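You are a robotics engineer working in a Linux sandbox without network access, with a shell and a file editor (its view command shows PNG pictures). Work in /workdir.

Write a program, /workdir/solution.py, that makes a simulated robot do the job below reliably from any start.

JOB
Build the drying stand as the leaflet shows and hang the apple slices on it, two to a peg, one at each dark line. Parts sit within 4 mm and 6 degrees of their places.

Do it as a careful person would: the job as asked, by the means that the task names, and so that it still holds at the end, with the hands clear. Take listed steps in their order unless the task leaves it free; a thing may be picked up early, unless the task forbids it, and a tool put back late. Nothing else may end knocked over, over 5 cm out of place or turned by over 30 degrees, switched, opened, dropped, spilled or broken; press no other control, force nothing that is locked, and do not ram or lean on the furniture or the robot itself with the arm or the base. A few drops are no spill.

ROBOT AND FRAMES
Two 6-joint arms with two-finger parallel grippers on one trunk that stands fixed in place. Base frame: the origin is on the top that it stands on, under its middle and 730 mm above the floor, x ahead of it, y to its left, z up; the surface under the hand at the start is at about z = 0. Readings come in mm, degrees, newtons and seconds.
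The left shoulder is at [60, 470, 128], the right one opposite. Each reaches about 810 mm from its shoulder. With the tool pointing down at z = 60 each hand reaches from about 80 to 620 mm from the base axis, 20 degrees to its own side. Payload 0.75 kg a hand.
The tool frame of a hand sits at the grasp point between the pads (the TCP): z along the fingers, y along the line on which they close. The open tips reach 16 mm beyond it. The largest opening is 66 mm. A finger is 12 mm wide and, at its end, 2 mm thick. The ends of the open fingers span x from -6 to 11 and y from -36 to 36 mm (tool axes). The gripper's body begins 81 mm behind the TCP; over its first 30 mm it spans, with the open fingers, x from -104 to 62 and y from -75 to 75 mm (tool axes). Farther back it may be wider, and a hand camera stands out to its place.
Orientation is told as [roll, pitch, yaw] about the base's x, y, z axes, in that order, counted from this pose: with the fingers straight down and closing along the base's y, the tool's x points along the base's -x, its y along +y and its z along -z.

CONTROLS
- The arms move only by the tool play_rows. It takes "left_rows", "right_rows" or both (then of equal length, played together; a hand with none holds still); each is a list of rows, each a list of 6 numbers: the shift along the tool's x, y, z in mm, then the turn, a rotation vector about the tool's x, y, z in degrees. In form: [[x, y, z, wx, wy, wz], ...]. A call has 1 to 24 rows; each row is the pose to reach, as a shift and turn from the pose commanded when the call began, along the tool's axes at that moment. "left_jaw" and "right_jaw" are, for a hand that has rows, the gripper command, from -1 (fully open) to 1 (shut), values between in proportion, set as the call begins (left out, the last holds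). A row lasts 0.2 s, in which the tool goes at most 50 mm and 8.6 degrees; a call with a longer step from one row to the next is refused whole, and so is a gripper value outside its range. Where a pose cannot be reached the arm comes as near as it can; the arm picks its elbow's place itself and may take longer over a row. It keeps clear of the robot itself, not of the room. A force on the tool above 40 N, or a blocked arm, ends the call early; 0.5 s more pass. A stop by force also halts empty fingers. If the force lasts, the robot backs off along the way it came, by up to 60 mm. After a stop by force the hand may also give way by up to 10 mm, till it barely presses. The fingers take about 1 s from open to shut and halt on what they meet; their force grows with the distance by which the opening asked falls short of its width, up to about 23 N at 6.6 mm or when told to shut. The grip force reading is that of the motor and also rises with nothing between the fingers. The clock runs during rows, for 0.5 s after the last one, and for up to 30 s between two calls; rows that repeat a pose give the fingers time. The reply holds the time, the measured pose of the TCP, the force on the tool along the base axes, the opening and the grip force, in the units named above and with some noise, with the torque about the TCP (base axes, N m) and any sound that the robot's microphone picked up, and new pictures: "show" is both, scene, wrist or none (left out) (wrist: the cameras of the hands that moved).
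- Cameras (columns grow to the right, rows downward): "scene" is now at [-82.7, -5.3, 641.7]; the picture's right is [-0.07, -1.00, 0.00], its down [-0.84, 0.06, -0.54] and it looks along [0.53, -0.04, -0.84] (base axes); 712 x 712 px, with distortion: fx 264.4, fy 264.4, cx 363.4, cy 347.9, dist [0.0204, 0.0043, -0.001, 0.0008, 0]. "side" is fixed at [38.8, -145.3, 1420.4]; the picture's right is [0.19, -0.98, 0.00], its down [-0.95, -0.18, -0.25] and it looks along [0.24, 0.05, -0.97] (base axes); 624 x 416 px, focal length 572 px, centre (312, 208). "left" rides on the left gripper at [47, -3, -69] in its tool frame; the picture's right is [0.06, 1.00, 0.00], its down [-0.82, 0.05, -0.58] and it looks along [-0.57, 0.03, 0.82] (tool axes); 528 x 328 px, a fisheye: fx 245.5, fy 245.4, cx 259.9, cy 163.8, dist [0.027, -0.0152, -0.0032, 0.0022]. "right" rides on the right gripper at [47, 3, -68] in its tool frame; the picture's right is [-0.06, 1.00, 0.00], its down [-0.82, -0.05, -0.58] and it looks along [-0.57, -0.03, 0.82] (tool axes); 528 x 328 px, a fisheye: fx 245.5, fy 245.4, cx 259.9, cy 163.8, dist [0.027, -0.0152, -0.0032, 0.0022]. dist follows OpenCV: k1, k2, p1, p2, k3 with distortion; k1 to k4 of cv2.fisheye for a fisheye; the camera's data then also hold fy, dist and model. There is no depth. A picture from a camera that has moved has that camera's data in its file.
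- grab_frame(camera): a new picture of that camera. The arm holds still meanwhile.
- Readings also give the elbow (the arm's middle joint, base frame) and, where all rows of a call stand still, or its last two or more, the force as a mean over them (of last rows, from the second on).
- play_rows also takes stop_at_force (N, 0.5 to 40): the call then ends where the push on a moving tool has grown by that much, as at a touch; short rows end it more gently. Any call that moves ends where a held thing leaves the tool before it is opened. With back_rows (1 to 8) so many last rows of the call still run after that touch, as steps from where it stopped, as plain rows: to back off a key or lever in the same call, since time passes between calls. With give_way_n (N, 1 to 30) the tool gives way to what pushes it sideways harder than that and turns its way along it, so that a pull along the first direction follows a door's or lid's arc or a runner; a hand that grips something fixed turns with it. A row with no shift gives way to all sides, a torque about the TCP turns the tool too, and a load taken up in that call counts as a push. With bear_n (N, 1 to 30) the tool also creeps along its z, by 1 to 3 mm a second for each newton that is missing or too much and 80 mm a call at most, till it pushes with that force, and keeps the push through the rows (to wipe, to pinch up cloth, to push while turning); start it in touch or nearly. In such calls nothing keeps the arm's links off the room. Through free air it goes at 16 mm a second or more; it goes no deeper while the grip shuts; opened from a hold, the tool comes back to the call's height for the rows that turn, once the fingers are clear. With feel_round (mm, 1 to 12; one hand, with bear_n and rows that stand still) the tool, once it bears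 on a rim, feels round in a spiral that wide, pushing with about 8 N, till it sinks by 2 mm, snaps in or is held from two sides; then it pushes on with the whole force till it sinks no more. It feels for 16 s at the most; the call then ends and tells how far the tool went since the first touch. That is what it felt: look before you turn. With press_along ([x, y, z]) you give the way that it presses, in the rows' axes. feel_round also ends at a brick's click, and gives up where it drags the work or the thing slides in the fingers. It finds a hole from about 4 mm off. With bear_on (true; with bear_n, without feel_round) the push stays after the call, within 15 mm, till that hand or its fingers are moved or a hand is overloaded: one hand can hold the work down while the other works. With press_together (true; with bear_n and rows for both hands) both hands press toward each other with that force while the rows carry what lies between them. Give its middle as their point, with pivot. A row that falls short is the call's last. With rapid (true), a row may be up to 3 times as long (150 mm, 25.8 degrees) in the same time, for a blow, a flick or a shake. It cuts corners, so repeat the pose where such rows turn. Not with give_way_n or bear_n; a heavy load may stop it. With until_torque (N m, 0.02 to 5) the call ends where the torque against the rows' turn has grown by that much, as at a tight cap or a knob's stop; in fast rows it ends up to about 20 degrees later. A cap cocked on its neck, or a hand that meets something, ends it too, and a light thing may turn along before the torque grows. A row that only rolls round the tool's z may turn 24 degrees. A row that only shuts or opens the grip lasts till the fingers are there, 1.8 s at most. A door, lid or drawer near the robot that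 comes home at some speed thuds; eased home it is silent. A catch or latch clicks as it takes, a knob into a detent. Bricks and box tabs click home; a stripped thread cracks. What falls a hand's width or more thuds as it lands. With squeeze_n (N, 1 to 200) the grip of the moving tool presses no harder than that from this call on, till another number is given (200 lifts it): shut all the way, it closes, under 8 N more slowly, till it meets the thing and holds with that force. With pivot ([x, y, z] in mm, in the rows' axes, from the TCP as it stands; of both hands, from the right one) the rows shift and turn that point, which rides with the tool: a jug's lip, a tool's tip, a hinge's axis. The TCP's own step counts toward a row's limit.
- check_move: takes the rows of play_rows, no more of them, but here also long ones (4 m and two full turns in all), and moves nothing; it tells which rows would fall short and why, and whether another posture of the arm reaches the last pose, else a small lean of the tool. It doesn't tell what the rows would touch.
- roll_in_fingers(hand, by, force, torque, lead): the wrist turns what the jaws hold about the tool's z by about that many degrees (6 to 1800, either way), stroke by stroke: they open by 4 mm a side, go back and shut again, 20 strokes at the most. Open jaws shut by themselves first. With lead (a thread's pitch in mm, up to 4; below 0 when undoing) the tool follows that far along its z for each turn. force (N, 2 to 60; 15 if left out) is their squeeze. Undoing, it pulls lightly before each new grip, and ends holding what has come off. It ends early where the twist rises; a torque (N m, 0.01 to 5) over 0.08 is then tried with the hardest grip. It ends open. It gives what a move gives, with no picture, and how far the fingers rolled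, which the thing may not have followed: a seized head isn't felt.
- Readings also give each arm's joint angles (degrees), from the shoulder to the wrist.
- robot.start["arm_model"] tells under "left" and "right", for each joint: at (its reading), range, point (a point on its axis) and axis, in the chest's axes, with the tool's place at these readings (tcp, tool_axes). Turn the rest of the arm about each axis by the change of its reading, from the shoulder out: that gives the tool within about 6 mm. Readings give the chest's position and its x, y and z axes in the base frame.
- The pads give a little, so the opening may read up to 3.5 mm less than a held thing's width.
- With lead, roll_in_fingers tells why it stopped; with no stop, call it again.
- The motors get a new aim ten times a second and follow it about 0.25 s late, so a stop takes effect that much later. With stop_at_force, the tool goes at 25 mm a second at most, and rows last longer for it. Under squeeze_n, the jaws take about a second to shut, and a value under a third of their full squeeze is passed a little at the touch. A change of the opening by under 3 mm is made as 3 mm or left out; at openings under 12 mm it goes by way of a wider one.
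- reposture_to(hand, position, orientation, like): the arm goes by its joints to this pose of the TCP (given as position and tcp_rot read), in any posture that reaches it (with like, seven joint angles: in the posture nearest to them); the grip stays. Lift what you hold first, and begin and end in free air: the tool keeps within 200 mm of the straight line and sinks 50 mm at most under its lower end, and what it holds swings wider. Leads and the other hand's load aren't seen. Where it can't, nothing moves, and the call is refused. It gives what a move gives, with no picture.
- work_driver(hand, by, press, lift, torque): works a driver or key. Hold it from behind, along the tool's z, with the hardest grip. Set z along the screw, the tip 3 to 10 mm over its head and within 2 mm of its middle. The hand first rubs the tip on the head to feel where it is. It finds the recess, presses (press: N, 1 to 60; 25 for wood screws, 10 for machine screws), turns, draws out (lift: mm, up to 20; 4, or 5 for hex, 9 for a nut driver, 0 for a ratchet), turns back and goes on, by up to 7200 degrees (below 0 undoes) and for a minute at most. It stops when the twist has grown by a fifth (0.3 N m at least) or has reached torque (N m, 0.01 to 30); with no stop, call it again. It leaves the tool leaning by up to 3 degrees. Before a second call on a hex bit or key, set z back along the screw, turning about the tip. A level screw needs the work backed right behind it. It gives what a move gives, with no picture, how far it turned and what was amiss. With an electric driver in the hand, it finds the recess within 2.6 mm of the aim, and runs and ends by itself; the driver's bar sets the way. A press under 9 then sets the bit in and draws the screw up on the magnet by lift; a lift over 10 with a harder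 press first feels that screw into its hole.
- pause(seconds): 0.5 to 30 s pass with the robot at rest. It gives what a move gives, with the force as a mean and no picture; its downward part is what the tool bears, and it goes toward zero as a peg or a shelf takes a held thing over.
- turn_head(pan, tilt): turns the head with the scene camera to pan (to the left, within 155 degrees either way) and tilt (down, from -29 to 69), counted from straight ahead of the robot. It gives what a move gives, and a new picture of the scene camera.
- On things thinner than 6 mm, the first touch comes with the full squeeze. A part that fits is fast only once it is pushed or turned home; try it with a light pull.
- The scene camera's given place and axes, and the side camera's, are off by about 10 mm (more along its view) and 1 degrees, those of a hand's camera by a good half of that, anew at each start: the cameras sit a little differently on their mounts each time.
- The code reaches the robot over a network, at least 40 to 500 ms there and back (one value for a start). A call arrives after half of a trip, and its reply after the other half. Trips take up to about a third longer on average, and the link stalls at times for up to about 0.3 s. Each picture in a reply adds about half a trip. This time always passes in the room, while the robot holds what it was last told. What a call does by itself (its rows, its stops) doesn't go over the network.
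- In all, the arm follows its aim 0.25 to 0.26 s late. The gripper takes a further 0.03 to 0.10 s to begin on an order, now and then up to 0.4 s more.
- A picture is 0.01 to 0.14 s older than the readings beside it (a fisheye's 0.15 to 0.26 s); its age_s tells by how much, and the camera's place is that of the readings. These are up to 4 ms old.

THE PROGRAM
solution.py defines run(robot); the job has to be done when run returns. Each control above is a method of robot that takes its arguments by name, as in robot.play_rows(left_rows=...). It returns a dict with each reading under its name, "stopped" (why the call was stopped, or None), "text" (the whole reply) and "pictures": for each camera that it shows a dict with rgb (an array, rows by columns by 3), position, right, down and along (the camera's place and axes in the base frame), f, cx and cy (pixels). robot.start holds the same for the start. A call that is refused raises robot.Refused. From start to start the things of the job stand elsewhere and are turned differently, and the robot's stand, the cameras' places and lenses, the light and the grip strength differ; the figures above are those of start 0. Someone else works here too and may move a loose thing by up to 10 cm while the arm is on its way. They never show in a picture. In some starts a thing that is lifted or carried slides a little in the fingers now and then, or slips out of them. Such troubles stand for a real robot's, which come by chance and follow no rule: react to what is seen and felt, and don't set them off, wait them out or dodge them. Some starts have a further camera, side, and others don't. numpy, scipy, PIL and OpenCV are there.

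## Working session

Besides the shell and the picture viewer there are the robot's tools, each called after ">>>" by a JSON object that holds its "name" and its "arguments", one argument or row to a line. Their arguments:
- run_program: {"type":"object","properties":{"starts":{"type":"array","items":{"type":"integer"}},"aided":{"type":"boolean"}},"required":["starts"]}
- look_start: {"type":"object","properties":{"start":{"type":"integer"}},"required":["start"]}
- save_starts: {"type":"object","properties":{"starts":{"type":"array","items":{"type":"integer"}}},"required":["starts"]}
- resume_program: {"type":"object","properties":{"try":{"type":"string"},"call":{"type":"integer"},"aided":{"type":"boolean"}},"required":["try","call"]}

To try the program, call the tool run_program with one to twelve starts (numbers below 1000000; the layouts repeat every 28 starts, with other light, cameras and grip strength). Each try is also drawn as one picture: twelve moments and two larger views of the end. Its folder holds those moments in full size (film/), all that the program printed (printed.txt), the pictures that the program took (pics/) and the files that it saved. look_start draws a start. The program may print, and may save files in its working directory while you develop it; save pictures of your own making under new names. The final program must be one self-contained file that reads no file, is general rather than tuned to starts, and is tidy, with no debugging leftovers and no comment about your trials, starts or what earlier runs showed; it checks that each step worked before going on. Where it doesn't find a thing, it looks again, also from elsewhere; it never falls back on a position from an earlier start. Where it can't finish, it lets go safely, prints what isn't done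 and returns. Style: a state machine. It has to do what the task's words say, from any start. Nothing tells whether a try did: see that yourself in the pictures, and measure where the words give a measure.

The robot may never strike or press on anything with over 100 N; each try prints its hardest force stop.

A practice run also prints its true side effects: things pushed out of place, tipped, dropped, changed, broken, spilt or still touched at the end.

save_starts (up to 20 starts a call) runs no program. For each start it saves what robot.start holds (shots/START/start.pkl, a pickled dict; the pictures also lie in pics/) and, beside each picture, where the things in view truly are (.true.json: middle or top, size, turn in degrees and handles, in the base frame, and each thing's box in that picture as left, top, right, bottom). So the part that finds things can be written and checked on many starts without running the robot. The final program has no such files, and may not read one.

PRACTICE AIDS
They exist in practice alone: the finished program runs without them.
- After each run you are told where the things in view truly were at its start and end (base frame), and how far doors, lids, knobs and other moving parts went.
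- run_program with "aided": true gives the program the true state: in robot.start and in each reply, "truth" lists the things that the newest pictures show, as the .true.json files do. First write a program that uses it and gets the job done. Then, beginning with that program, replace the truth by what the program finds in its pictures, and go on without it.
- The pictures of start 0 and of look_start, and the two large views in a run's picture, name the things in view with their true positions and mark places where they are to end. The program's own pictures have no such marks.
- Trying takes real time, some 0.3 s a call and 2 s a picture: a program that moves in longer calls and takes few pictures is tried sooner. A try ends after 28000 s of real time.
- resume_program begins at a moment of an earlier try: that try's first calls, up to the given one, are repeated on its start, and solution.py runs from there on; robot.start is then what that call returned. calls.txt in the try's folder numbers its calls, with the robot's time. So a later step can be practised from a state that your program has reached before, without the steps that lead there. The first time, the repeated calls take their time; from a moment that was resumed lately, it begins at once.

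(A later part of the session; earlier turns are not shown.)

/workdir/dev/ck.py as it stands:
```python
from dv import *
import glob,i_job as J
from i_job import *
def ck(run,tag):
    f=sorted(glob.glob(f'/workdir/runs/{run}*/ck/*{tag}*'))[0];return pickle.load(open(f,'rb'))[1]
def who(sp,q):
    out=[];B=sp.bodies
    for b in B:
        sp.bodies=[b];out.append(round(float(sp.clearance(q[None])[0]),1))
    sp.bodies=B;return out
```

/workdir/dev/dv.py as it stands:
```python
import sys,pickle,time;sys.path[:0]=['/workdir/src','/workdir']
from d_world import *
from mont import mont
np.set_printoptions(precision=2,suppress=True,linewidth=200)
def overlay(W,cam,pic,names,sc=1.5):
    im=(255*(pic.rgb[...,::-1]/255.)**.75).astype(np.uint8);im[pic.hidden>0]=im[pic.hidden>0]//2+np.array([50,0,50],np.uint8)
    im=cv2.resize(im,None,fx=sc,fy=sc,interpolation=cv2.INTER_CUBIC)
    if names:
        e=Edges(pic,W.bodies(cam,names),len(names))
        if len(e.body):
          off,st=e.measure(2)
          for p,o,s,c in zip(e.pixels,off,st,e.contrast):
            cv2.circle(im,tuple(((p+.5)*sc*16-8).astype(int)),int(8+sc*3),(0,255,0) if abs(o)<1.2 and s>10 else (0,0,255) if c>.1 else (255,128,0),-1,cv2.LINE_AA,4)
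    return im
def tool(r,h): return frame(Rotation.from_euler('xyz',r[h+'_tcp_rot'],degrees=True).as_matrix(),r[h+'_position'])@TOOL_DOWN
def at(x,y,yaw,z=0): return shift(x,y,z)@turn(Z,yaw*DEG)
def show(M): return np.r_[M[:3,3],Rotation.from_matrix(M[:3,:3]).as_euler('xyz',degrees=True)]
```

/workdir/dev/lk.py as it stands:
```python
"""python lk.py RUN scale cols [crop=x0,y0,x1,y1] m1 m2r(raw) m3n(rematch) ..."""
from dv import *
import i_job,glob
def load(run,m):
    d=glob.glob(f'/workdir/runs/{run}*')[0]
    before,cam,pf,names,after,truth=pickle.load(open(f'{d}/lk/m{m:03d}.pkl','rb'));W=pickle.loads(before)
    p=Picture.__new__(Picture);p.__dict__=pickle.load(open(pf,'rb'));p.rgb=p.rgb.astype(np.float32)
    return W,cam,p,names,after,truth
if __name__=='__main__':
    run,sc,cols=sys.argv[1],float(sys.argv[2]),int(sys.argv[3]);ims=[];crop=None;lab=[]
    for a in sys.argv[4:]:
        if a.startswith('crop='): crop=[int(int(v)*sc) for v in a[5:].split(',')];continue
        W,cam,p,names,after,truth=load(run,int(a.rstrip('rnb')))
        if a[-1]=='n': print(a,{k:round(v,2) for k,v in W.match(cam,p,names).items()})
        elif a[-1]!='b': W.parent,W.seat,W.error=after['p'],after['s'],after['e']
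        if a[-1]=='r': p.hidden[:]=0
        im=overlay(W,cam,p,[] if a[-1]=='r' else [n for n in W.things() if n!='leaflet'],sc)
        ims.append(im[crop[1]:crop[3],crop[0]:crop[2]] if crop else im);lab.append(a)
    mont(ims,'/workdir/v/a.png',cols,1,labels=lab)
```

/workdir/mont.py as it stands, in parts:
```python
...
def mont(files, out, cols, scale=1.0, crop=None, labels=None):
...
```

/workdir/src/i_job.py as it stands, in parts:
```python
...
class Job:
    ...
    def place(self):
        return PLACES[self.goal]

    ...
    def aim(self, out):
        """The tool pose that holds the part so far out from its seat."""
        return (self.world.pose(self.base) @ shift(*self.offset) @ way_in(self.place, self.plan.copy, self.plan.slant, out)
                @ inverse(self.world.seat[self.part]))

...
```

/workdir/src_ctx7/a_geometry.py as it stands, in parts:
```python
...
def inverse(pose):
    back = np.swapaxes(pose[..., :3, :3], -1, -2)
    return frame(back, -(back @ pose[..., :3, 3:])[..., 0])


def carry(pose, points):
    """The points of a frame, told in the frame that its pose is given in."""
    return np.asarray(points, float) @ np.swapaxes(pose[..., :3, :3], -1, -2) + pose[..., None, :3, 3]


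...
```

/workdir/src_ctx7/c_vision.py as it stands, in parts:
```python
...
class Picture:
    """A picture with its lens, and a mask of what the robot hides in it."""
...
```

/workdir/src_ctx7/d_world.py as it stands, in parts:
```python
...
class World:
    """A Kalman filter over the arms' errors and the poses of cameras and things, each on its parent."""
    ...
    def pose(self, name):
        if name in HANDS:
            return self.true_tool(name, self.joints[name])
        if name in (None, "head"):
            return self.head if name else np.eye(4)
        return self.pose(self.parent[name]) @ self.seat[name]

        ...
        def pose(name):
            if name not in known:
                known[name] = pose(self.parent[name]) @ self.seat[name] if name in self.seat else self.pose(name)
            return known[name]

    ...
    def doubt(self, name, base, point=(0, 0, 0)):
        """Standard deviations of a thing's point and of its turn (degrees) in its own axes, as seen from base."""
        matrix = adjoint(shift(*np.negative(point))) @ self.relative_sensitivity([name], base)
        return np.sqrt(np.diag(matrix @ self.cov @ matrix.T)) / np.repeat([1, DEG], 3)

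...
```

```bash
cd /workdir/dev; cat > sv.py <<'E'
"""offline replay of a survey: python sv.py RUN..."""
from ck import *
import json
from PIL import Image
def pic(d,name):
    j=json.load(open(f'{d}/pics/{name}.json'));j['rgb']=np.array(Image.open(f'{d}/pics/{name}.png').convert('RGB'));return j
class Fake:
    Refused=KeyError
    def __init__(s,p): s.p=p
    def grab_frame(s,camera): return {'pictures':{camera:s.p}}
def survey(d,verbose=True):
    j=pickle.load(open(sorted(glob.glob(d+'/ck/*SURVEY*'))[0],'rb'))[1]
    names=sorted(f.split('/')[-1][:-4] for f in glob.glob(d+'/pics/*scene.png'))
    j.body.robot=Fake(pic(d,names[2]));j.survey();return j,Picture(j.body.robot.p)
if __name__=='__main__':
    ims=[];m0=World.match
    for run in sys.argv[1:]:
        d=glob.glob(f'/workdir/runs/{run}*')[0]
        def match(W,cam,p,names,*a):
            if names==['foot']: ims.append(overlay(W,cam,p,names,1.5)[250:800,380:1068])
            s=m0(W,cam,p,names,*a)
            if names==['foot']: ims.append(overlay(W,cam,p,names,1.5)[250:800,380:1068]);print(s,show(W.pose('foot')))
            return s
        World.match=match
        survey(d)
    mont(ims,'/workdir/v/a.png',4,0.6)
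E
python sv.py 028_start78 028_start82
```

```text
{'foot': np.float64(0.7651444546017353)} [ 439.45 -230.59   -0.     -0.      0.01 -172.02]
{'foot': np.float64(0.7612076852599208)} [ 445.94 -213.2    -0.     -0.      0.      7.07]
{'foot': np.float64(0.5590142670631439)} [ 576.31 -215.11   -0.     -0.     -0.     17.31]
{'foot': np.float64(0.7653061224800107)} [ 575.89 -215.86   -0.      0.      0.   -162.59]
```

View /workdir/v/a.png

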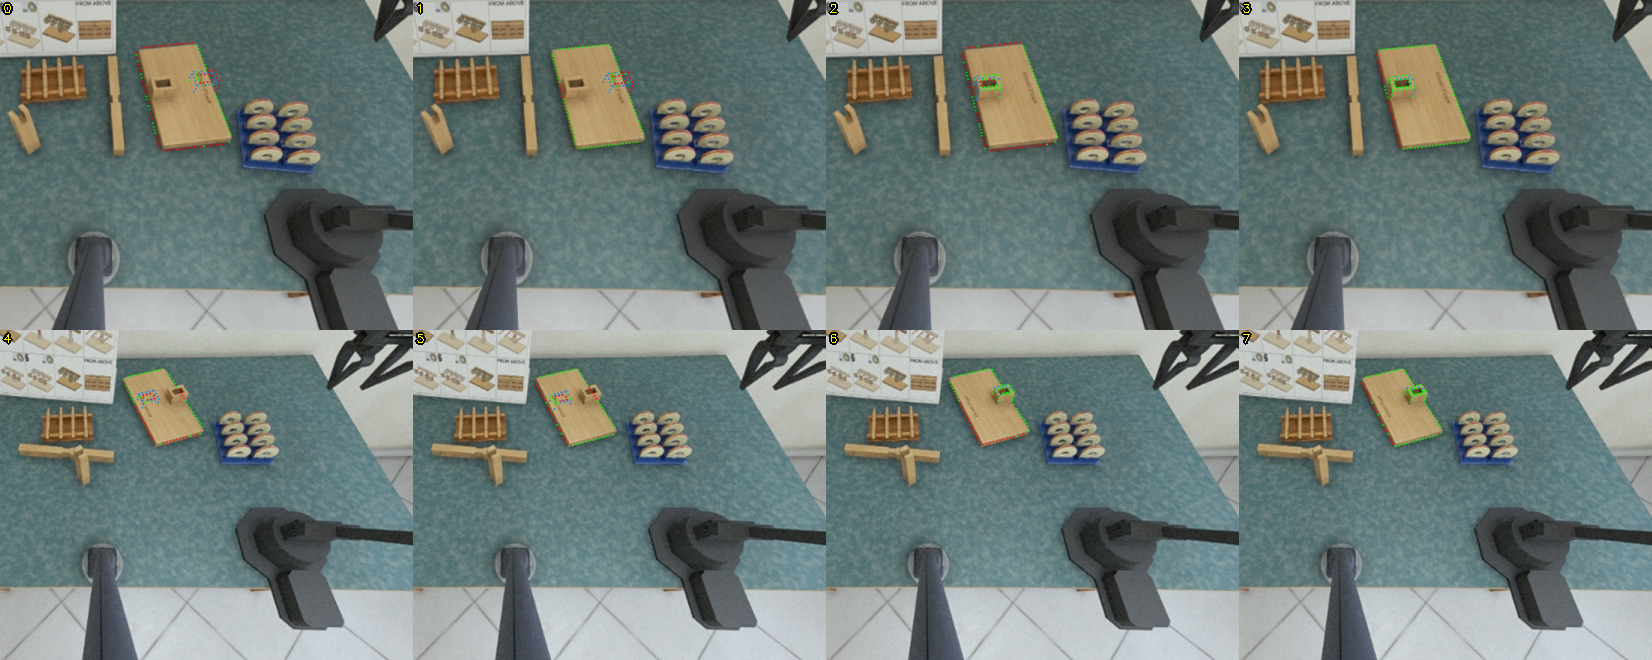

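```bash
cd /workdir; awk '/== c251 /,/== c30[0-9] /' runs/028_start83/log.txt | cut -c1-170 | head -60
```

```text
== c251 t529 real706 CHOOSE peg0 inner line of peg 3 None
== c251 t529 real706 PICK peg0 inner line of peg 3 None
      c253 r moved 440.9 miss 0.64 mm 0.42 deg [-0.21  0.12  0.12  0.14  0.03 -0.53] [-1  1  1  1  1 -1]
   m178 c254 r rack:0.59 s0:1.00 s1:0.96 s2:0.88 s3:0.89 s4:0.99 s5:0.78 s6:0.91 s7:0.93
      c255 r moved 33.6 miss 0.71 mm 0.21 deg [ 0.04  0.1  -0.2  -0.13  0.1  -0.05] [ 1  1  1  1 -1 -1]
   m179 c256 r rack:0.76 s0:1.00 s1:0.53 s2:0.66 s3:0.93 s4:0.97 s5:0.99 s6:0.87 s7:0.79
      c257 r moved 18.3 miss 1.10 mm 0.38 deg [-0.16 -0.22  0.34  0.1  -0.16  0.12] [ 1  1  1  1 -1 -1]
      c258 r moved 7.1 miss 0.68 mm 0.38 deg [-0.01 -0.32  0.12  0.13 -0.14  0.19] [ 1  1  1  1 -1 -1]
      c262 r moved 46.8 miss 1.80 mm 0.53 deg [ 0.01 -0.42 -0.16 -0.1   0.03  0.09] [ 0 -1 -1 -1  1  1]
   m180 c263 r s4:0.77
== c263 t554 real735 DECIDE slice4 inner line of peg 3 right
== c263 t554 real735 BRING slice4 inner line of peg 3 right
      c266 r moved 378.7 miss 1.25 mm 0.51 deg [ 0.2   0.15 -0.1  -0.11  0.03 -0.26] [ 1  1 -1 -1 -1  1]
   m181 c267 r foot:0.98 mast:0.88 bar:0.98 p1:0.89
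   m182 c267 r s4:0.80
== c267 t571 real756 LINE_UP slice4 inner line of peg 3 right
      c268 r moved 7.3 miss 0.85 mm 0.65 deg [-0.25  0.04  0.04  0.51  0.17 -0.01] [-1  1 -1 -1  1  1]
   m183 c269 r foot:0.95 mast:0.94 bar:0.98 p1:0.87 p3:0.88
   m184 c269 r s4:0.78
   m185 c272 r foot:0.95 mast:0.93 bar:0.98 p1:0.87 p2:1.00 p3:0.83
   m186 c272 r s4:0.68
   m187 c272 r s4:0.73
== c274 t580 real768 THREAD slice4 inner line of peg 3 right
push [  1.5 -81.    6.    0.2   0.1   0.3]
      c275 r moved 68.5 miss 8.44 mm 1.39 deg [0.72 0.2  0.43 0.2  0.56 0.05] [-1  1 -1  1  1 -1]
   m188 c276 r foot:0.96 mast:0.97 bar:0.93 p2:0.89 p3:0.00
   m189 c276 r s4:0.57
   m190 c276 r s4:0.66
     [  9.9 -23.3 -10.2   0.4   0.2   4.5] [-6.6, -5.7, -6.5]
Trouble in THREAD: the right arm was stopped: stopped in row 7 (right hand): the held thing left the tool; the commanded pose is now the measured one
== c277 t587 real786 RECOVER slice4 inner line of peg 3 right
      c284 r moved 51.7 miss 6.52 mm 0.85 deg [-0.75  0.02 -0.25  0.03 -0.41 -0.21] [-1 -1 -1  0  1  0]
      c285 r moved 377.2 miss 2.75 mm 0.56 deg [-0.01 -0.27 -0.27 -0.29  0.06 -0.11] [-1 -1  1 -1  1  1]
== c286 t606 real799 SURVEY slice4 inner line of peg 3 None
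   m191 c287 s foot:0.58 mast:0.97 bar:0.57 p0:0.01 p1:0.69 p2:0.13 p3:0.19
   m192 c287 s rack:0.85 s0:0.93 s1:0.91 s2:0.87 s3:0.77 s5:0.83 s6:0.91 s7:0.84
   m193 c287 s rest:0.99
== c287 t606 real801 CHOOSE slice4 inner line of peg 3 None
== c287 t606 real801 SEEK slice4 inner line of peg 3 None
      c291 r moved 409.5 miss 2.22 mm 0.45 deg [-0.17 -0.29  0.27 -0.18 -0.31 -0.01] [ 1  1 -1  1 -1 -1]
   m194 c292 r rest:0.84
   m195 c292 r rack:0.59 s3:0.68
   m196 c292 r rack:0.64 s3:0.76
   m197 c292 r rack:0.57 s3:0.77
   m198 c292 r foot:0.79 mast:0.85 bar:0.01 p0:0.02 p1:0.05 p2:0.11
      c294 r moved 230.5 miss 4.65 mm 0.75 deg [ 0.08  0.53  0.19 -0.02  0.15  0.2 ] [-1  1  1 -1 -1  1]
   m199 c295 r rest:0.84
   m200 c295 r rack:0.94 s1:0.88
   m201 c295 r foot:0.92 mast:0.79 bar:0.10 p1:0.19 p3:0.00
      c297 r moved 227.7 miss 4.04 mm 0.60 deg [ 0.09 -0.37 -0.22  0.02  0.02 -0.04] [ 1  1  1  1 -1 -1]
   m202 c298 r rest:0.60
   m203 c298 r rest:0.69
   m204 c298 r rest:0.87
   m205 c298 r 
   m206 c298 r foot:0.93 mast:0.87 bar:0.07 p0:0.00
   m207 c298 m s4:0.71
   m208 c298 m s4:0.89
   m209 c298 m s4:0.87
   m210 c298 m s4:0.73
   m211 c298 m s4:0.88
```

```bash
cd /workdir/dev; python lk.py 028_start83 1.0 3 181r 185r 188r 181 187 190
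```

```text
(no output)
```

View /workdir/v/a.png

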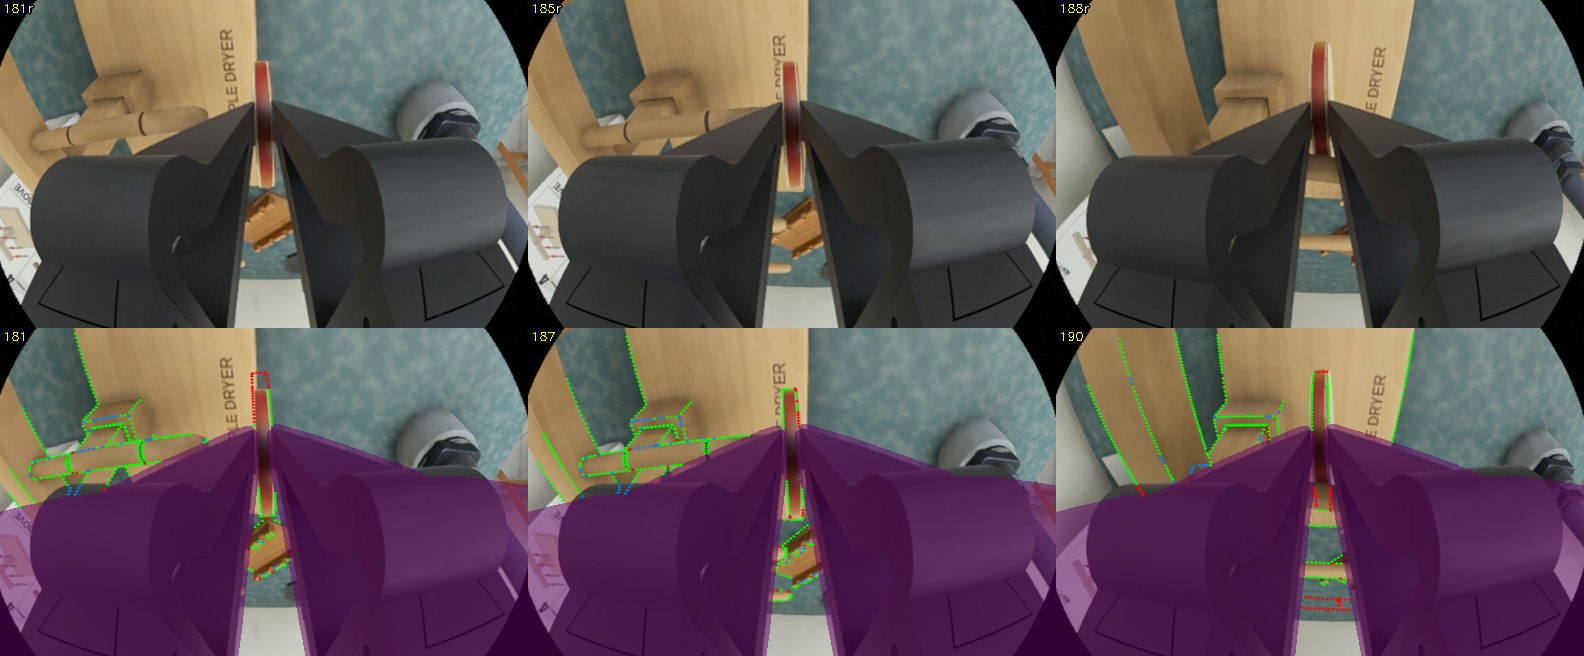

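```bash
cd /workdir; ls runs/028_start83/pics | grep -n "scene.png" | head; ls runs/028_start83/film; cd dev; python - <<'E'
from dv import *
import glob
d='/workdir/runs/028_start83'
C=pickle.load(open(d+'/calls.pkl','rb'))
for n,name,k,r in C[272:286]: print(n,name,len(k.get('right_rows',[])),k.get('right_jaw'),r.get('right_position'),r.get('right_wrist_force'),r.get('right_grip_width'),r.get('stopped'),[l for l in r['text'].split('\n') if 'sound' in l.lower() or 'hear' in l.lower()])
E
python lk.py 028_start83 2.2 2 crop=230,220,560,480 191r 191; cat ../src/b_shapes.py | sed -n 1,60p
```

```text
6:000_scene.png
10:006_scene.png
12:007_scene.png
186:330_scene.png
188:331_scene.png
218:372_scene.png
226:383_scene.png
234:394_scene.png
324:544_scene.png
432:756_scene.png
00_0s.png
01_96s.png
02_227s.png
03_554s.png
04_822s.png
05_1137s.png
06_1559s.png
07_1689s.png
08_1807s.png
09_1918s.png
10_2027s.png
11_2140s.png
273 play_rows 4 None [227.7, -99.2, 178.2] [-1.8, -2.5, -1.2] 6.3 None []
274 play_rows 3 None [229.8, -101.5, 177.4] [-3.3, -4.7, -2.1] 6.3 None []
275 play_rows 14 None [298.2, -97.9, 178.6] [-7.0, -6.2, -5.6] 6.0 None []
276 play_rows 1 None [298.4, -97.8, 178.7] [-6.6, -5.7, -6.5] 6.0 None []
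277 play_rows 7 None [328.2, -90.5, 194.4] [0.2, -1.6, -0.4] 0.0 stopped in row 7 (right hand): the held thing left the tool; the commanded pose is now the measured one ['heard: thud, thud, thud']
278 reposture_to 0 None [332.3, -91.7, 194.8] [0.3, 0.8, -1.4] 0.0 None []
279 play_rows 3 None [332.4, -91.8, 195.0] [-0.4, 1.0, -0.4] 0.0 None []
280 play_rows 0 None [332.5, -91.8, 195.2] [-0.4, 1.6, -1.0] 0.0 None []
281 play_rows 5 1.0 [332.9, -91.9, 195.5] [1.0, 0.9, -0.6] 0.0 None []
282 play_rows 5 1.0 [333.0, -91.9, 195.7] [0.9, 0.4, -0.7] 0.0 None []
283 play_rows 5 0.2727272727272727 [333.4, -92.4, 196.0] [-2.0, -0.8, -1.9] 24.0 None []
284 play_rows 10 None [335.8, -101.1, 246.9] [-0.3, 1.1, -2.9] 24.0 None []
285 play_rows 19 None [292.5, -468.2, 322.0] [4.5, 0.9, 4.8] 24.0 None []
286 play_rows 0 None [292.3, -468.2, 321.8] [5.0, 1.3, 2.5] 24.0 None []
from a_geometry import *

# ---------------------------------------------------------------- the shapes of the things

TABLE, WOOD, SHADE, BROWN, FLESH, PEEL, BLUE, WHITE, BLACK = range(9)
# For each colour: log(red / green), log(blue / green), and 0.4 log(brightness / the table's).
TINTS = np.array([(-0.27, -0.02, 0), (0.21, -0.44, 0.2), (0.25, -0.45, -0.2), (0.5, -0.68, 0), (0.03, -0.33, 0.16),
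                  (0.7, -0.4, 0), (-0.5, 0.65, -0.25), (0, 0, 0.36), (0, 0, -0.36)], np.float32)

BOARD_TOP, SOCKET_TOP, SOCKET_Y = 25, 58, 55
MAST_HEIGHT, FORK_FLOOR = 145, 115
HOLES = (-125, -45, 45, 125)
PEG_RADIUS, PEG_LENGTH, TENON, DARK_LINES = 5.5, 112, 22, (36, 82)
SLICE_RADIUS, CORE_RADIUS, SLICE_HALF = 31.2, 11.3, 4
REST_SLOTS = (-63, -21, 21, 63)
RACK_SLOTS = tuple(itertools.product((-40, 40), (-66, -22, 22, 66)))


class Shape:
    """A thing's solids, and points along the edges that a picture may show of them.

    A point with a radius stands for a rounded edge or a rod, whose outline depends on the view.
    A point with an inward direction borders a patch of its own colour; one with an outward direction
    shows from that side only. Rods and rings lie along y.
    """

    def __init__(self, colour):
        self.colour = colour
        self.boxes, self.rods, self.pieces = [], [], []
        self.edge(np.zeros((0, 3)), 0)

    def box(self, x, y, z):
        self.boxes.append(np.array([sorted(x), sorted(y), sorted(z)], float).T)

    def edge(self, points, along, colour=None, inward=0, radius=0, slope=0, outward=0):
        ones, threes = np.ones(len(points), int), np.ones((len(points), 3))
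        self.pieces.append((points, along * threes, (colour or self.colour) * ones, inward * threes,
                            radius * ones, slope * ones, outward * threes, len(self.pieces) * ones))

    def line(self, a, b, **details):
        a, b = np.array(a, float), np.array(b, float)
        length = np.linalg.norm(b - a)
        steps = np.linspace(1.5, length - 1.5, max(1, int(length / 1.5) - 1))
        self.edge(a + steps[:, None] * unit(b - a), unit(b - a), **details)

    def rectangle(self, x, y, z, hollow=False):
        corners = np.array([(x[0], y[0], z), (x[1], y[0], z), (x[1], y[1], z), (x[0], y[1], z)])
        for a, b in zip(corners, np.roll(corners, 1, 0)):
            self.line(a, b, **(dict(colour=SHADE, inward=unit(corners.mean(0) - (a + b) / 2)) if hollow else {}))

    def posts(self, x, y, z):
        for at in itertools.product(x, y):
            self.line((*at, z[0]), (*at, z[1]))

    def rounded_box(self, x, y, z, radius):
        self.box(*[(low + 0.3 * radius, high - 0.3 * radius) for low, high in (x, y, z)])
        low, high = np.array([x, y, z], float).T + [[radius], [-radius]]
        for axis, signs in itertools.product(range(3), itertools.product((-1, 1), repeat=2)):
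            outward = np.insert(signs, axis, 0)
            self.line(np.where(outward > 0, high, low), np.where(outward < 0, low, high),
```

View /workdir/v/a.png

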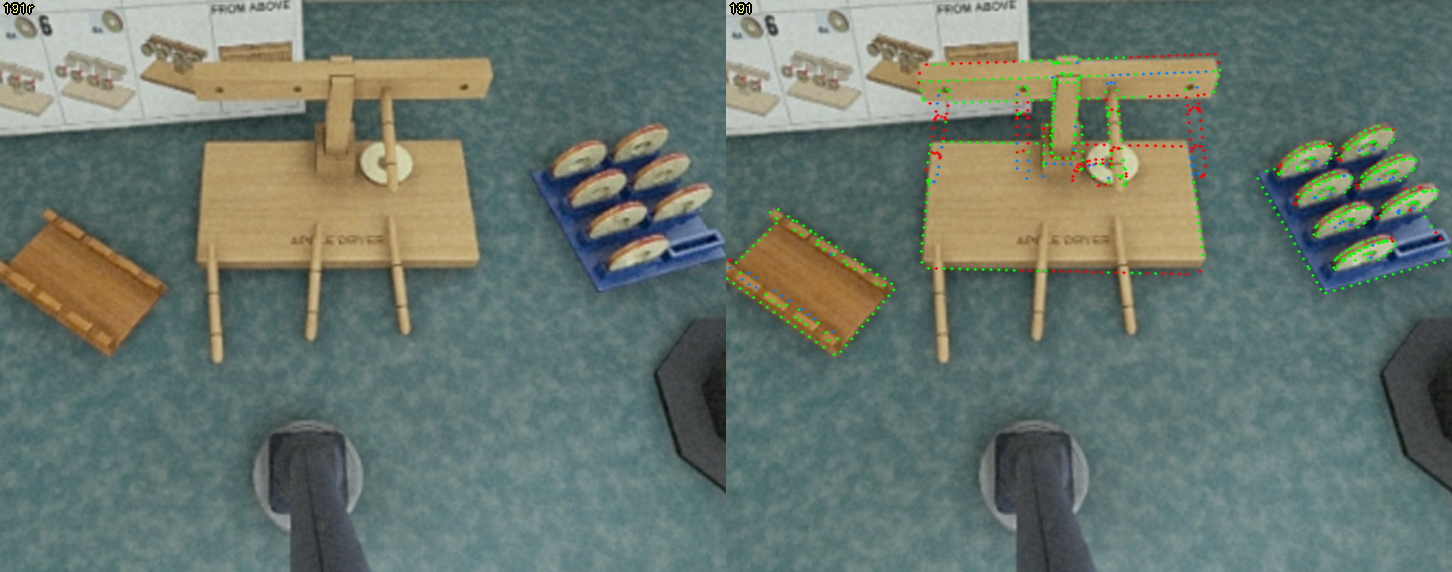

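```bash
cd /workdir/dev; python lk.py 028_start83 3.6 8 crop=235,25,295,215 180r 180 182r 182 184r 184 187r 187; python - <<'E'
from lk import *
for m in (179,180,182,184,186,187,189,190):
    W,cam,p,names,after,_=load('028_start83',m)
    if W.parent['slice4']=='right':
        print(m,show(W.seat['slice4'])[:3],show(after['s']['slice4']),W.doubt('slice4','right'))
E
grep -n "slice" ../src/b_shapes.py; sed -n '/^def slice_shape/,/^def /p' ../src/b_shapes.py
```

```text
180 [ 0. -0. 30.] [  -3.5    -0.47   29.05  178.51    3.5  -179.85] [2.17 0.88 1.5  1.5  3.   1.5 ]
182 [-3.49 -0.47 29.05] [  -4.58   -0.24   30.35  178.91    4.48 -179.69] [1.34 0.5  1.31 0.87 2.68 0.78]
184 [-4.57 -0.24 30.35] [  -5.47   -0.2    31.3   179.01    5.28 -179.6 ] [0.94 0.38 1.14 0.7  2.53 0.37]
186 [-5.47 -0.2  31.3 ] [  -6.62    0.11   31.24  179.48    6.44 -179.61] [0.88 0.36 1.06 0.64 2.54 0.36]
187 [-5.47 -0.2  31.3 ] [ -11.95    0.29   35.94 -179.89   10.98  179.77] [2.4  0.99 1.84 1.63 3.93 1.54]
189 [-6.62  0.11 31.24] [  -6.25    0.75   30.95 -179.18    6.12 -179.23] [0.92 0.39 0.98 0.67 2.63 0.49]
190 [-6.62  0.11 31.24] [  -3.79    1.66   33.   -177.25    3.36 -179.2 ] [2.42 1.01 1.8  1.64 3.99 1.58]
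213:def slice_shape():
238:    """The slices face along y."""
260:          "slice": slice_shape(), "rest": rest_shape(), "rack": rack_shape(), "leaflet": leaflet_shape()}
def slice_shape():
    shape = Shape(FLESH)
    shape.rods = [(-SLICE_HALF, SLICE_HALF, SLICE_RADIUS, CORE_RADIUS)]
    shape.flanks((-SLICE_HALF, SLICE_HALF), (SLICE_RADIUS, SLICE_RADIUS), PEEL)
    shape.band(0, 2.75, SLICE_RADIUS, PEEL)
    for side in (-1, 1):
        for radius in (SLICE_RADIUS, CORE_RADIUS):
            shape.ring((0, side * SLICE_HALF, 0), radius, outward=(0, side, 0))
    return shape.finish()


def rest_shape():
```

View /workdir/v/a.png

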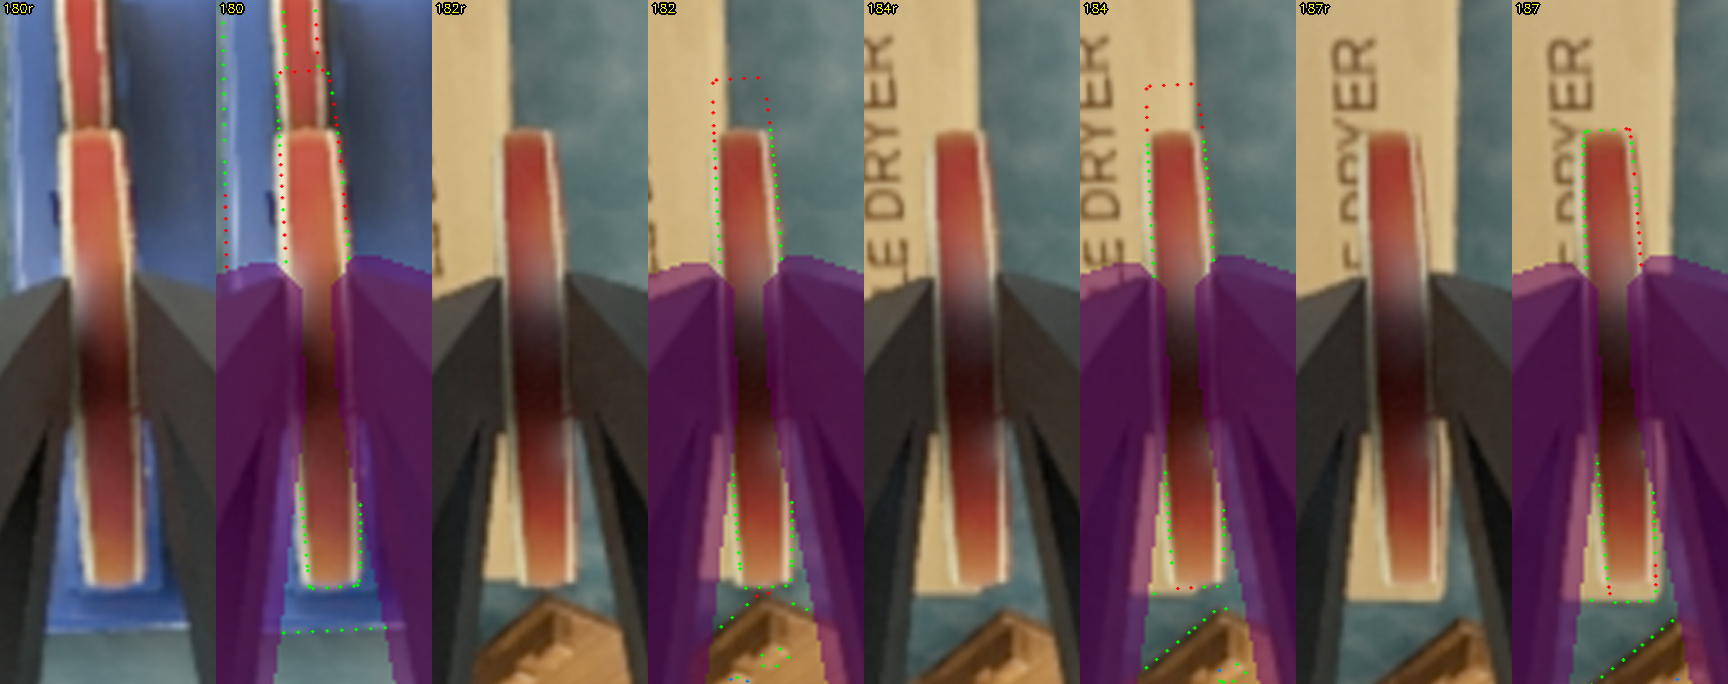

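```bash
cd /workdir
python dev/sm.py 028_start73 028_start74 028_start75 028_start77 028_start79 028_start80 028_start81 | grep -v "^c[0-9]* [io][1-4] R lt[4-8], \[[^]]*\]$" | cut -c1-260
```

```text
# 028_start73

c22 s L lp30,27,p24,17,p13,9,p5,3,p3, [ 0. -0. -1.3 -0. 0.2 -0.1]
c78 f R lp17,p3,p0, [-0.2 -0.2 0.1 0.4 0.3 -0.3]
c112 h1 L lp22,24, WITHDRAW43, lp16,p8,p0, [-0.2 -0.6 0. 0.9 -0. 0.1]
c162 h2 L lp20,13,p6,p1, [ 0. -1.4 0. 0.6 0. 0.3]
c195 h3 R lp18,p11,p3,p1, [-0.3 -0.6 0.1 1.1 -0. -1. ]
c230 h4 L>R lp17,p8,p0, [-0.2 -0.4 0. 1.7 -0. -0.5] INSPECT
c504 o2 R lt5, [-0.7 0.9 -0. -0.2 0. 0.5] INSPECT
   !! undone []
   
# 028_start74

c22 s R lp30,16,p3,p-1, [-0. 0.2 -1.2 0. -0.2 0. ]
c59 f R lp16,p2,p3, [ 0.2 -0. 0.5 0.1 -0.1 0. ]
c92 h1 L lp16,p10,p4,p0, [ 0.2 -0.4 0.1 1.4 -0. 1.9]
c131 h2 R lp15,p7,p2,p0, [-0.1 -0.4 0. 1.7 -0. -1.9]
c170 h3 L>R lp20,16,p6,p0, [-0.2 -0.2 -0. 1.8 -0. 0.2]
c227 h4 L>R lp16,p9,p2,p0, [-0.2 -0.4 0. 1.7 -0. -0.9] INSPECT
c494 o2 R lt5, [ 0.9 0.7 -0.1 -1. 0. 0.1] INSPECT
   !! undone []
   
# 028_start75

c24 s L>R lp31,21,p11,p0, [ 0.1 0.2 -1.2 0.1 0.5 -0.2]
c80 f R lp11,p0, [-0. -0.2 -0. 0.3 -0.1 -0.1]
c113 h4 R lp18,p11,p5,p1, [ 0.1 -1.4 0.1 1.3 0. 0.7]
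c149 h3 R lp16,p12,p6,p0, [ 0.1 -0.4 0. 1.3 0. -0.4]
c185 h2 R lp21,21,p14,p10,p1,p0, [ 0.2 -0.2 0. 1.4 0. 0.4]
c227 h1 R lp16,p6,p0, [ 0.1 -0.3 -0. 1.8 0. -0.1] INSPECT
c472 o3 R lt5, [ 0.4 -1.7 0.1 -0.5 0. -0.3] INSPECT
   !! undone []
   
# 028_start77

c22 s R lp30,23,p13,p1,p-1, [-0. -0.1 -1. 0.2 0.1 0.1]
c61 f R lp28,16,p6,p3,p4,5,p5,4, [ 0.2 -0.2 16.7 -2.5 -0.4 1.6] CHECK [-0.1 -0.3 0.3 1.1 0.5 1.7]
c113 h1 L lp18,p11,p4,p1, [ 0. -0.6 0.1 0.8 -0. 1.1]
c148 h2 L lp21,14,p8,p0, [ 0.1 -0.5 0.1 1.2 -0. 2.1]
c182 h3 L>R lp20,17,p10,p2,p0, [-0.2 -0.2 -0. 1.6 -0. 0. ]
c238 h4 L>R lp20,16,p10,p3,p0, [-0.1 -0.3 -0. 1.6 -0. -0.1] INSPECT
c513 o2 R lt6, [-0.2 -0.2 -0.1 -0.5 0. -0.1] INSPECT
   !! undone []
   
# 028_start79

c22 s R lp21,p7,p-1, [ 0.1 -0.1 -1. -0.2 0.1 -0.2]
c53 f R lp18,p8,p1, [-0.1 -0.3 0. -0.2 0.1 0.2]
c87 h4 L lp20,21,p15,p
   !! Trouble in PUSH: the bar is not where it should be <m122 c121 l p3:0.96>
    RECOVER WITHDRAW30, lp18,18,p13,p
   !! Trouble in PUSH: the bar is not where it should be <m148 c145 l p3:0.95>
    RECOVER WITHDRAW39, lp
   !! Trouble in PUSH: the bar is not where it should be <m164 c161 l p3:0.95>
    RECOVER WITHDRAW49, lp15,p8,p
   !! Trouble in PUSH: the bar is not where it should be <m188 c182 l p3:0.95>
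    RECOVER WITHDRAW33, lp22,23, WITHDRAW42, l
   !! Trouble in LINE_UP: the bar is not where it should be <m216 c205 l p3:0.97>
    RECOVERL l
   !! Trouble in LINE_UP: the bar is not where it should be <m228 c219 l p3:0.94>
    RECOVER PUT_DOWN CHECK [-0. 0. 0. -0.1 -0. 1.8] [-0.1 0. -0.1 0. -0.2 1.5] SEEK
c252 h4 L>R lp16,p8,p0, [-0. -0.2 -0. 2.1 0. -0.2]
c303 h3 R lp14,p8,p1, [ 0. -0.9 0. 1.7 0. 1.2]
c337 h2 L>R lp18,p9,p2,p0, [ 0. -0.4 0. 2.1 -0. 0.7]
c390 h1 L>R lp20,20,p13,p5,p-0, [-0.2 0. -0. 2.2 0. -1. ] INSPECT CHECK [ 0.2 -0.5 -0. 1.8 0. 0.9]
c664 o3 R lt6, [ 0.2 1.3 0. 0.2 0. -0. ] INSPECT CHECK [ 0.3 -2. -0.2 3.4 -0. 0.4] [ 0.1 -1.6 -0. 2.3 -0. 0.3] [ 0.3 -1.3 -0.1 2.8 -0. 0.5] CHECK [ 0.6 1.8 -0.1 0.2 -0. 0. ]
   !! undone []
   
# 028_start80

c23 s R lp30,22,p10,p-1, [-0.1 -0.1 -1.1 -0.1 -0.8 -0. ]
c57 f R lp17,p4,p0, [-0. -0.2 -0.1 0.3 0.3 -0.1]
c88 h1 R lp21,18,p11,p4,p0, [-0. -0.9 0. 1.4 -0. 0.8]
c127 h2 R lp14,p6,p1, [ 0. -0.9 0. 1.7 -0. 0.7]
c161 h3 L lp17,p9,p1, [ 0. -0.9 -0.1 1.4 -0. -0.5]
c196 h4 L lp19,16,p11,p3,p0, [-0.1 -0.6 0. 1.8 0. -1.1] INSPECT
c453 o2 R lt7, [ 0. 2.1 -0.1 -0.2 0. 0.3] INSPECT
   !! undone []
   
# 028_start81

c20 s R lp22,p5,p-1, [ 0. -0.3 -1.3 -0.1 -0.3 0.1]
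c51 f R lp21,p10,p6,6,p6,6, [ 0. -0.2 0.1 -0.3 -0.6 -0.1]
c93 h1 R lp16,p14,9,p3,p1, [ 0. -1.2 -0. 1.5 0. -1.3]
c130 h2 R lp24, WITHDRAW36, lp17,p16,12,p10,9,p2,p1, [ 0. -1. -0. 1.5 -0. 0.4]
c183 h3 R lp18,p11,p4,p1, [ 0. -1.9 -0. -0.4 0. 0.4]
c218 h4 L>R lp16,p10,p4,p0, [-0.1 -0.4 -0. 1.3 -0. -0. ] INSPECT
c489 o2 R lt4, [ 0.1 0.2 -0. 0.2 0. 0.3] INSPECT
   !! undone []
   
```

```bash
cd /workdir/dev; cat > t62.py <<'E'
from ck import *
import sys,collections
rows=[]
for d in sorted(sum((glob.glob(f'/workdir/runs/{a}*') for a in sys.argv[1:]),[])):
    if d[-2:] in('78','82'): continue
    F=sorted(glob.glob(d+'/ck/*'));T=collections.OrderedDict()
    for f in F:
        st=f.split('/')[-1][5:].rsplit('_',1)[0]
        if st not in('LINE_UP','WITHDRAW','RECOVER'): continue
        j=pickle.load(open(f,'rb'))[1]
        if not j.goal or j.place.kind!='peg' or not j.hand: continue
        k=(j.goal,j.hand)
        if k not in T and st=='LINE_UP':
            w=j.world;v=inverse(w.seat[j.hand+' camera'])@w.seat[j.part]
            p=carry(v,[(0,TENON,0)])[0];ang=np.arctan2(-p[1],p[2])/DEG
            s=w.seat[j.part];lean=np.arcsin(s[2,1])/DEG
            z=(inverse(w.pose('bar'))@j.aim(0))[:3,2]
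            T[k]=[d[-2:],j.hand[0],ang,np.linalg.norm(p),lean,inverse(s)[1,3],np.arctan2(z[0],-z[2])/DEG,0,0]
        if k in T and st=='WITHDRAW': T[k][7]+=1
        if k in T and st=='RECOVER': T[k][8]+=1
    rows+=T.values()
rows.sort(key=lambda r:r[2])
for lo,hi in((-90,10),(10,15),(15,20),(20,25),(25,30),(30,35),(35,99)):
    R=[r for r in rows if lo<=r[2]<hi]
    print(lo,hi,len(R),'lean',sorted({int(round(r[4]/7.5)*7.5) for r in R}),'y',sorted({int(round(r[5]/5)*5) for r in R}),'miss',[(r[0],r[1],r[7],r[8],round(r[6])) for r in R if r[7] or r[8]])
E
python t62.py 025 027 028
```

```text
-90 10 4 lean [-15, 22] y [-35, -30] miss []
10 15 0 lean [] y [] miss []
15 20 0 lean [] y [] miss []
20 25 4 lean [-22, 30] y [-25, -20] miss []
25 30 19 lean [30, 45] y [-45, -40, -25] miss [('73', 'l', 1, 0, 0), ('83', 'l', 1, 0, 0), ('72', 'r', 1, 0, 0)]
30 35 28 lean [15, 30, 37, 45] y [-45, -40, -35, -25] miss [('68', 'r', 1, 0, 15), ('71', 'l', 10, 4, -90), ('70', 'l', 3, 0, -60)]
35 99 22 lean [-22, 0, 15, 30, 37, 45] y [-45, -40, -35, -30, -25, -20] miss [('81', 'r', 1, 0, -75), ('79', 'l', 5, 6, -75), ('76', 'l', 0, 11, -60)]
```

```bash
cd /workdir/dev; cat >> t62.py <<'E'
for lo,hi in((0,20),(20,40),(40,55),(55,70),(70,100)):
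  for h in 'lr':
    R=[r for r in rows if lo<=abs(r[6])<hi and r[1]==h]
    print('roll',lo,hi,h,len(R),[(r[0],r[7],r[8],round(r[2])) for r in R if r[7] or r[8] or lo>50])
print(sorted(round(r[2]) for r in rows))
E
python t62.py 025 027 028 | tail -11; grep -n "peg1\|p1:" ../runs/028_start83/log.txt | awk -F: '$1>700' | sed -n 1,40p | cut -c1-150 | grep -n "c46[0-9]\|c45[5-9]\|c48" 
```

```text
roll 0 20 l 12 [('73', 1, 0, 27), ('83', 1, 0, 28)]
roll 0 20 r 23 [('72', 1, 0, 29), ('68', 1, 0, 32)]
roll 20 40 l 5 []
roll 20 40 r 5 []
roll 40 55 l 2 []
roll 40 55 r 9 []
roll 55 70 l 3 [('70', 3, 0, 34), ('69', 0, 0, 38), ('76', 0, 11, 49)]
roll 55 70 r 4 [('67', 0, 0, 33), ('71', 0, 0, 39), ('80', 0, 0, 40), ('71', 0, 0, 41)]
roll 70 100 l 10 [('58', 0, 0, 27), ('67', 0, 0, 28), ('67', 0, 0, 28), ('58', 0, 0, 29), ('61', 0, 0, 32), ('61', 0, 0, 32), ('61', 0, 0, 33), ('80', 0, 0, 33), ('71', 10, 4, 33), ('79', 5, 6, 41)]
roll 70 100 r 4 [('61', 0, 0, 32), ('81', 1, 0, 35), ('79', 0, 0, 38), ('81', 0, 0, 38)]
[-25, -24, -21, -8, 24, 24, 24, 24, 26, 27, 27, 27, 27, 27, 28, 28, 28, 28, 28, 28, 29, 29, 29, 29, 29, 30, 30, 30, 30, 30, 31, 31, 31, 31, 31, 31, 32, 32, 32, 32, 32, 32, 32, 32, 32, 33, 33, 33, 33, 33, 33, 34, 34, 34, 35, 35, 35, 36, 37, 38, 38, 38, 38, 38, 39, 39, 39, 40, 40, 40, 41, 41, 41, 42, 42, 44, 49]
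18:959:   m620 c461 r foot:0.99 mast:0.91 bar:0.88 p0:0.74 p1:0.04 p2:0.96 p3:0.92
19:964:   m621 c465 r foot:0.92 mast:0.95 bar:0.85 p0:0.90 p1:0.59 p2:0.85 p3:0.84
20:966:   m622 c467 r foot:0.89 mast:0.91 bar:0.88 p0:0.79 p1:0.61 p2:0.91 p3:0.85
21:980:   m626 c481 r foot:0.90 mast:0.81 bar:0.98 p1:0.15
22:981:   m627 c481 r foot:0.90 mast:0.81 bar:0.98 p1:0.11
23:982:   m628 c481 r foot:0.86 mast:0.81 bar:0.98 p1:0.05
```

```bash
cd /workdir/dev; python lk.py 028_start76 3.5 2 crop=120,0,350,75 118r 118 124r 124 126b 126; cp ../v/a.png ../v/b.png; grep -n "m1[12][0-9] " ../runs/028_start79/log.txt | sed -n 3,13p; python lk.py 028_start79 1.5 2 crop=0,0,528,200 119r 119 113r 113
```

```text
190:   m112 c117 l foot:0.93 mast:0.89 bar:0.66
191:   m113 c117 l foot:0.93 mast:0.89 bar:0.66
192:   m114 c117 l p3:0.94
196:   m115 c119 l foot:0.94 mast:0.86 bar:0.64
197:   m116 c119 l foot:0.94 mast:0.90 bar:0.66
198:   m117 c119 l foot:0.94 mast:0.91 bar:0.64
199:   m118 c119 l p3:0.97
203:   m119 c121 l foot:0.93 mast:0.94 bar:0.40
204:   m120 c121 l foot:0.93 mast:0.93 bar:0.38
205:   m121 c121 l foot:0.93 mast:0.95 bar:0.29
206:   m122 c121 l p3:0.96
```

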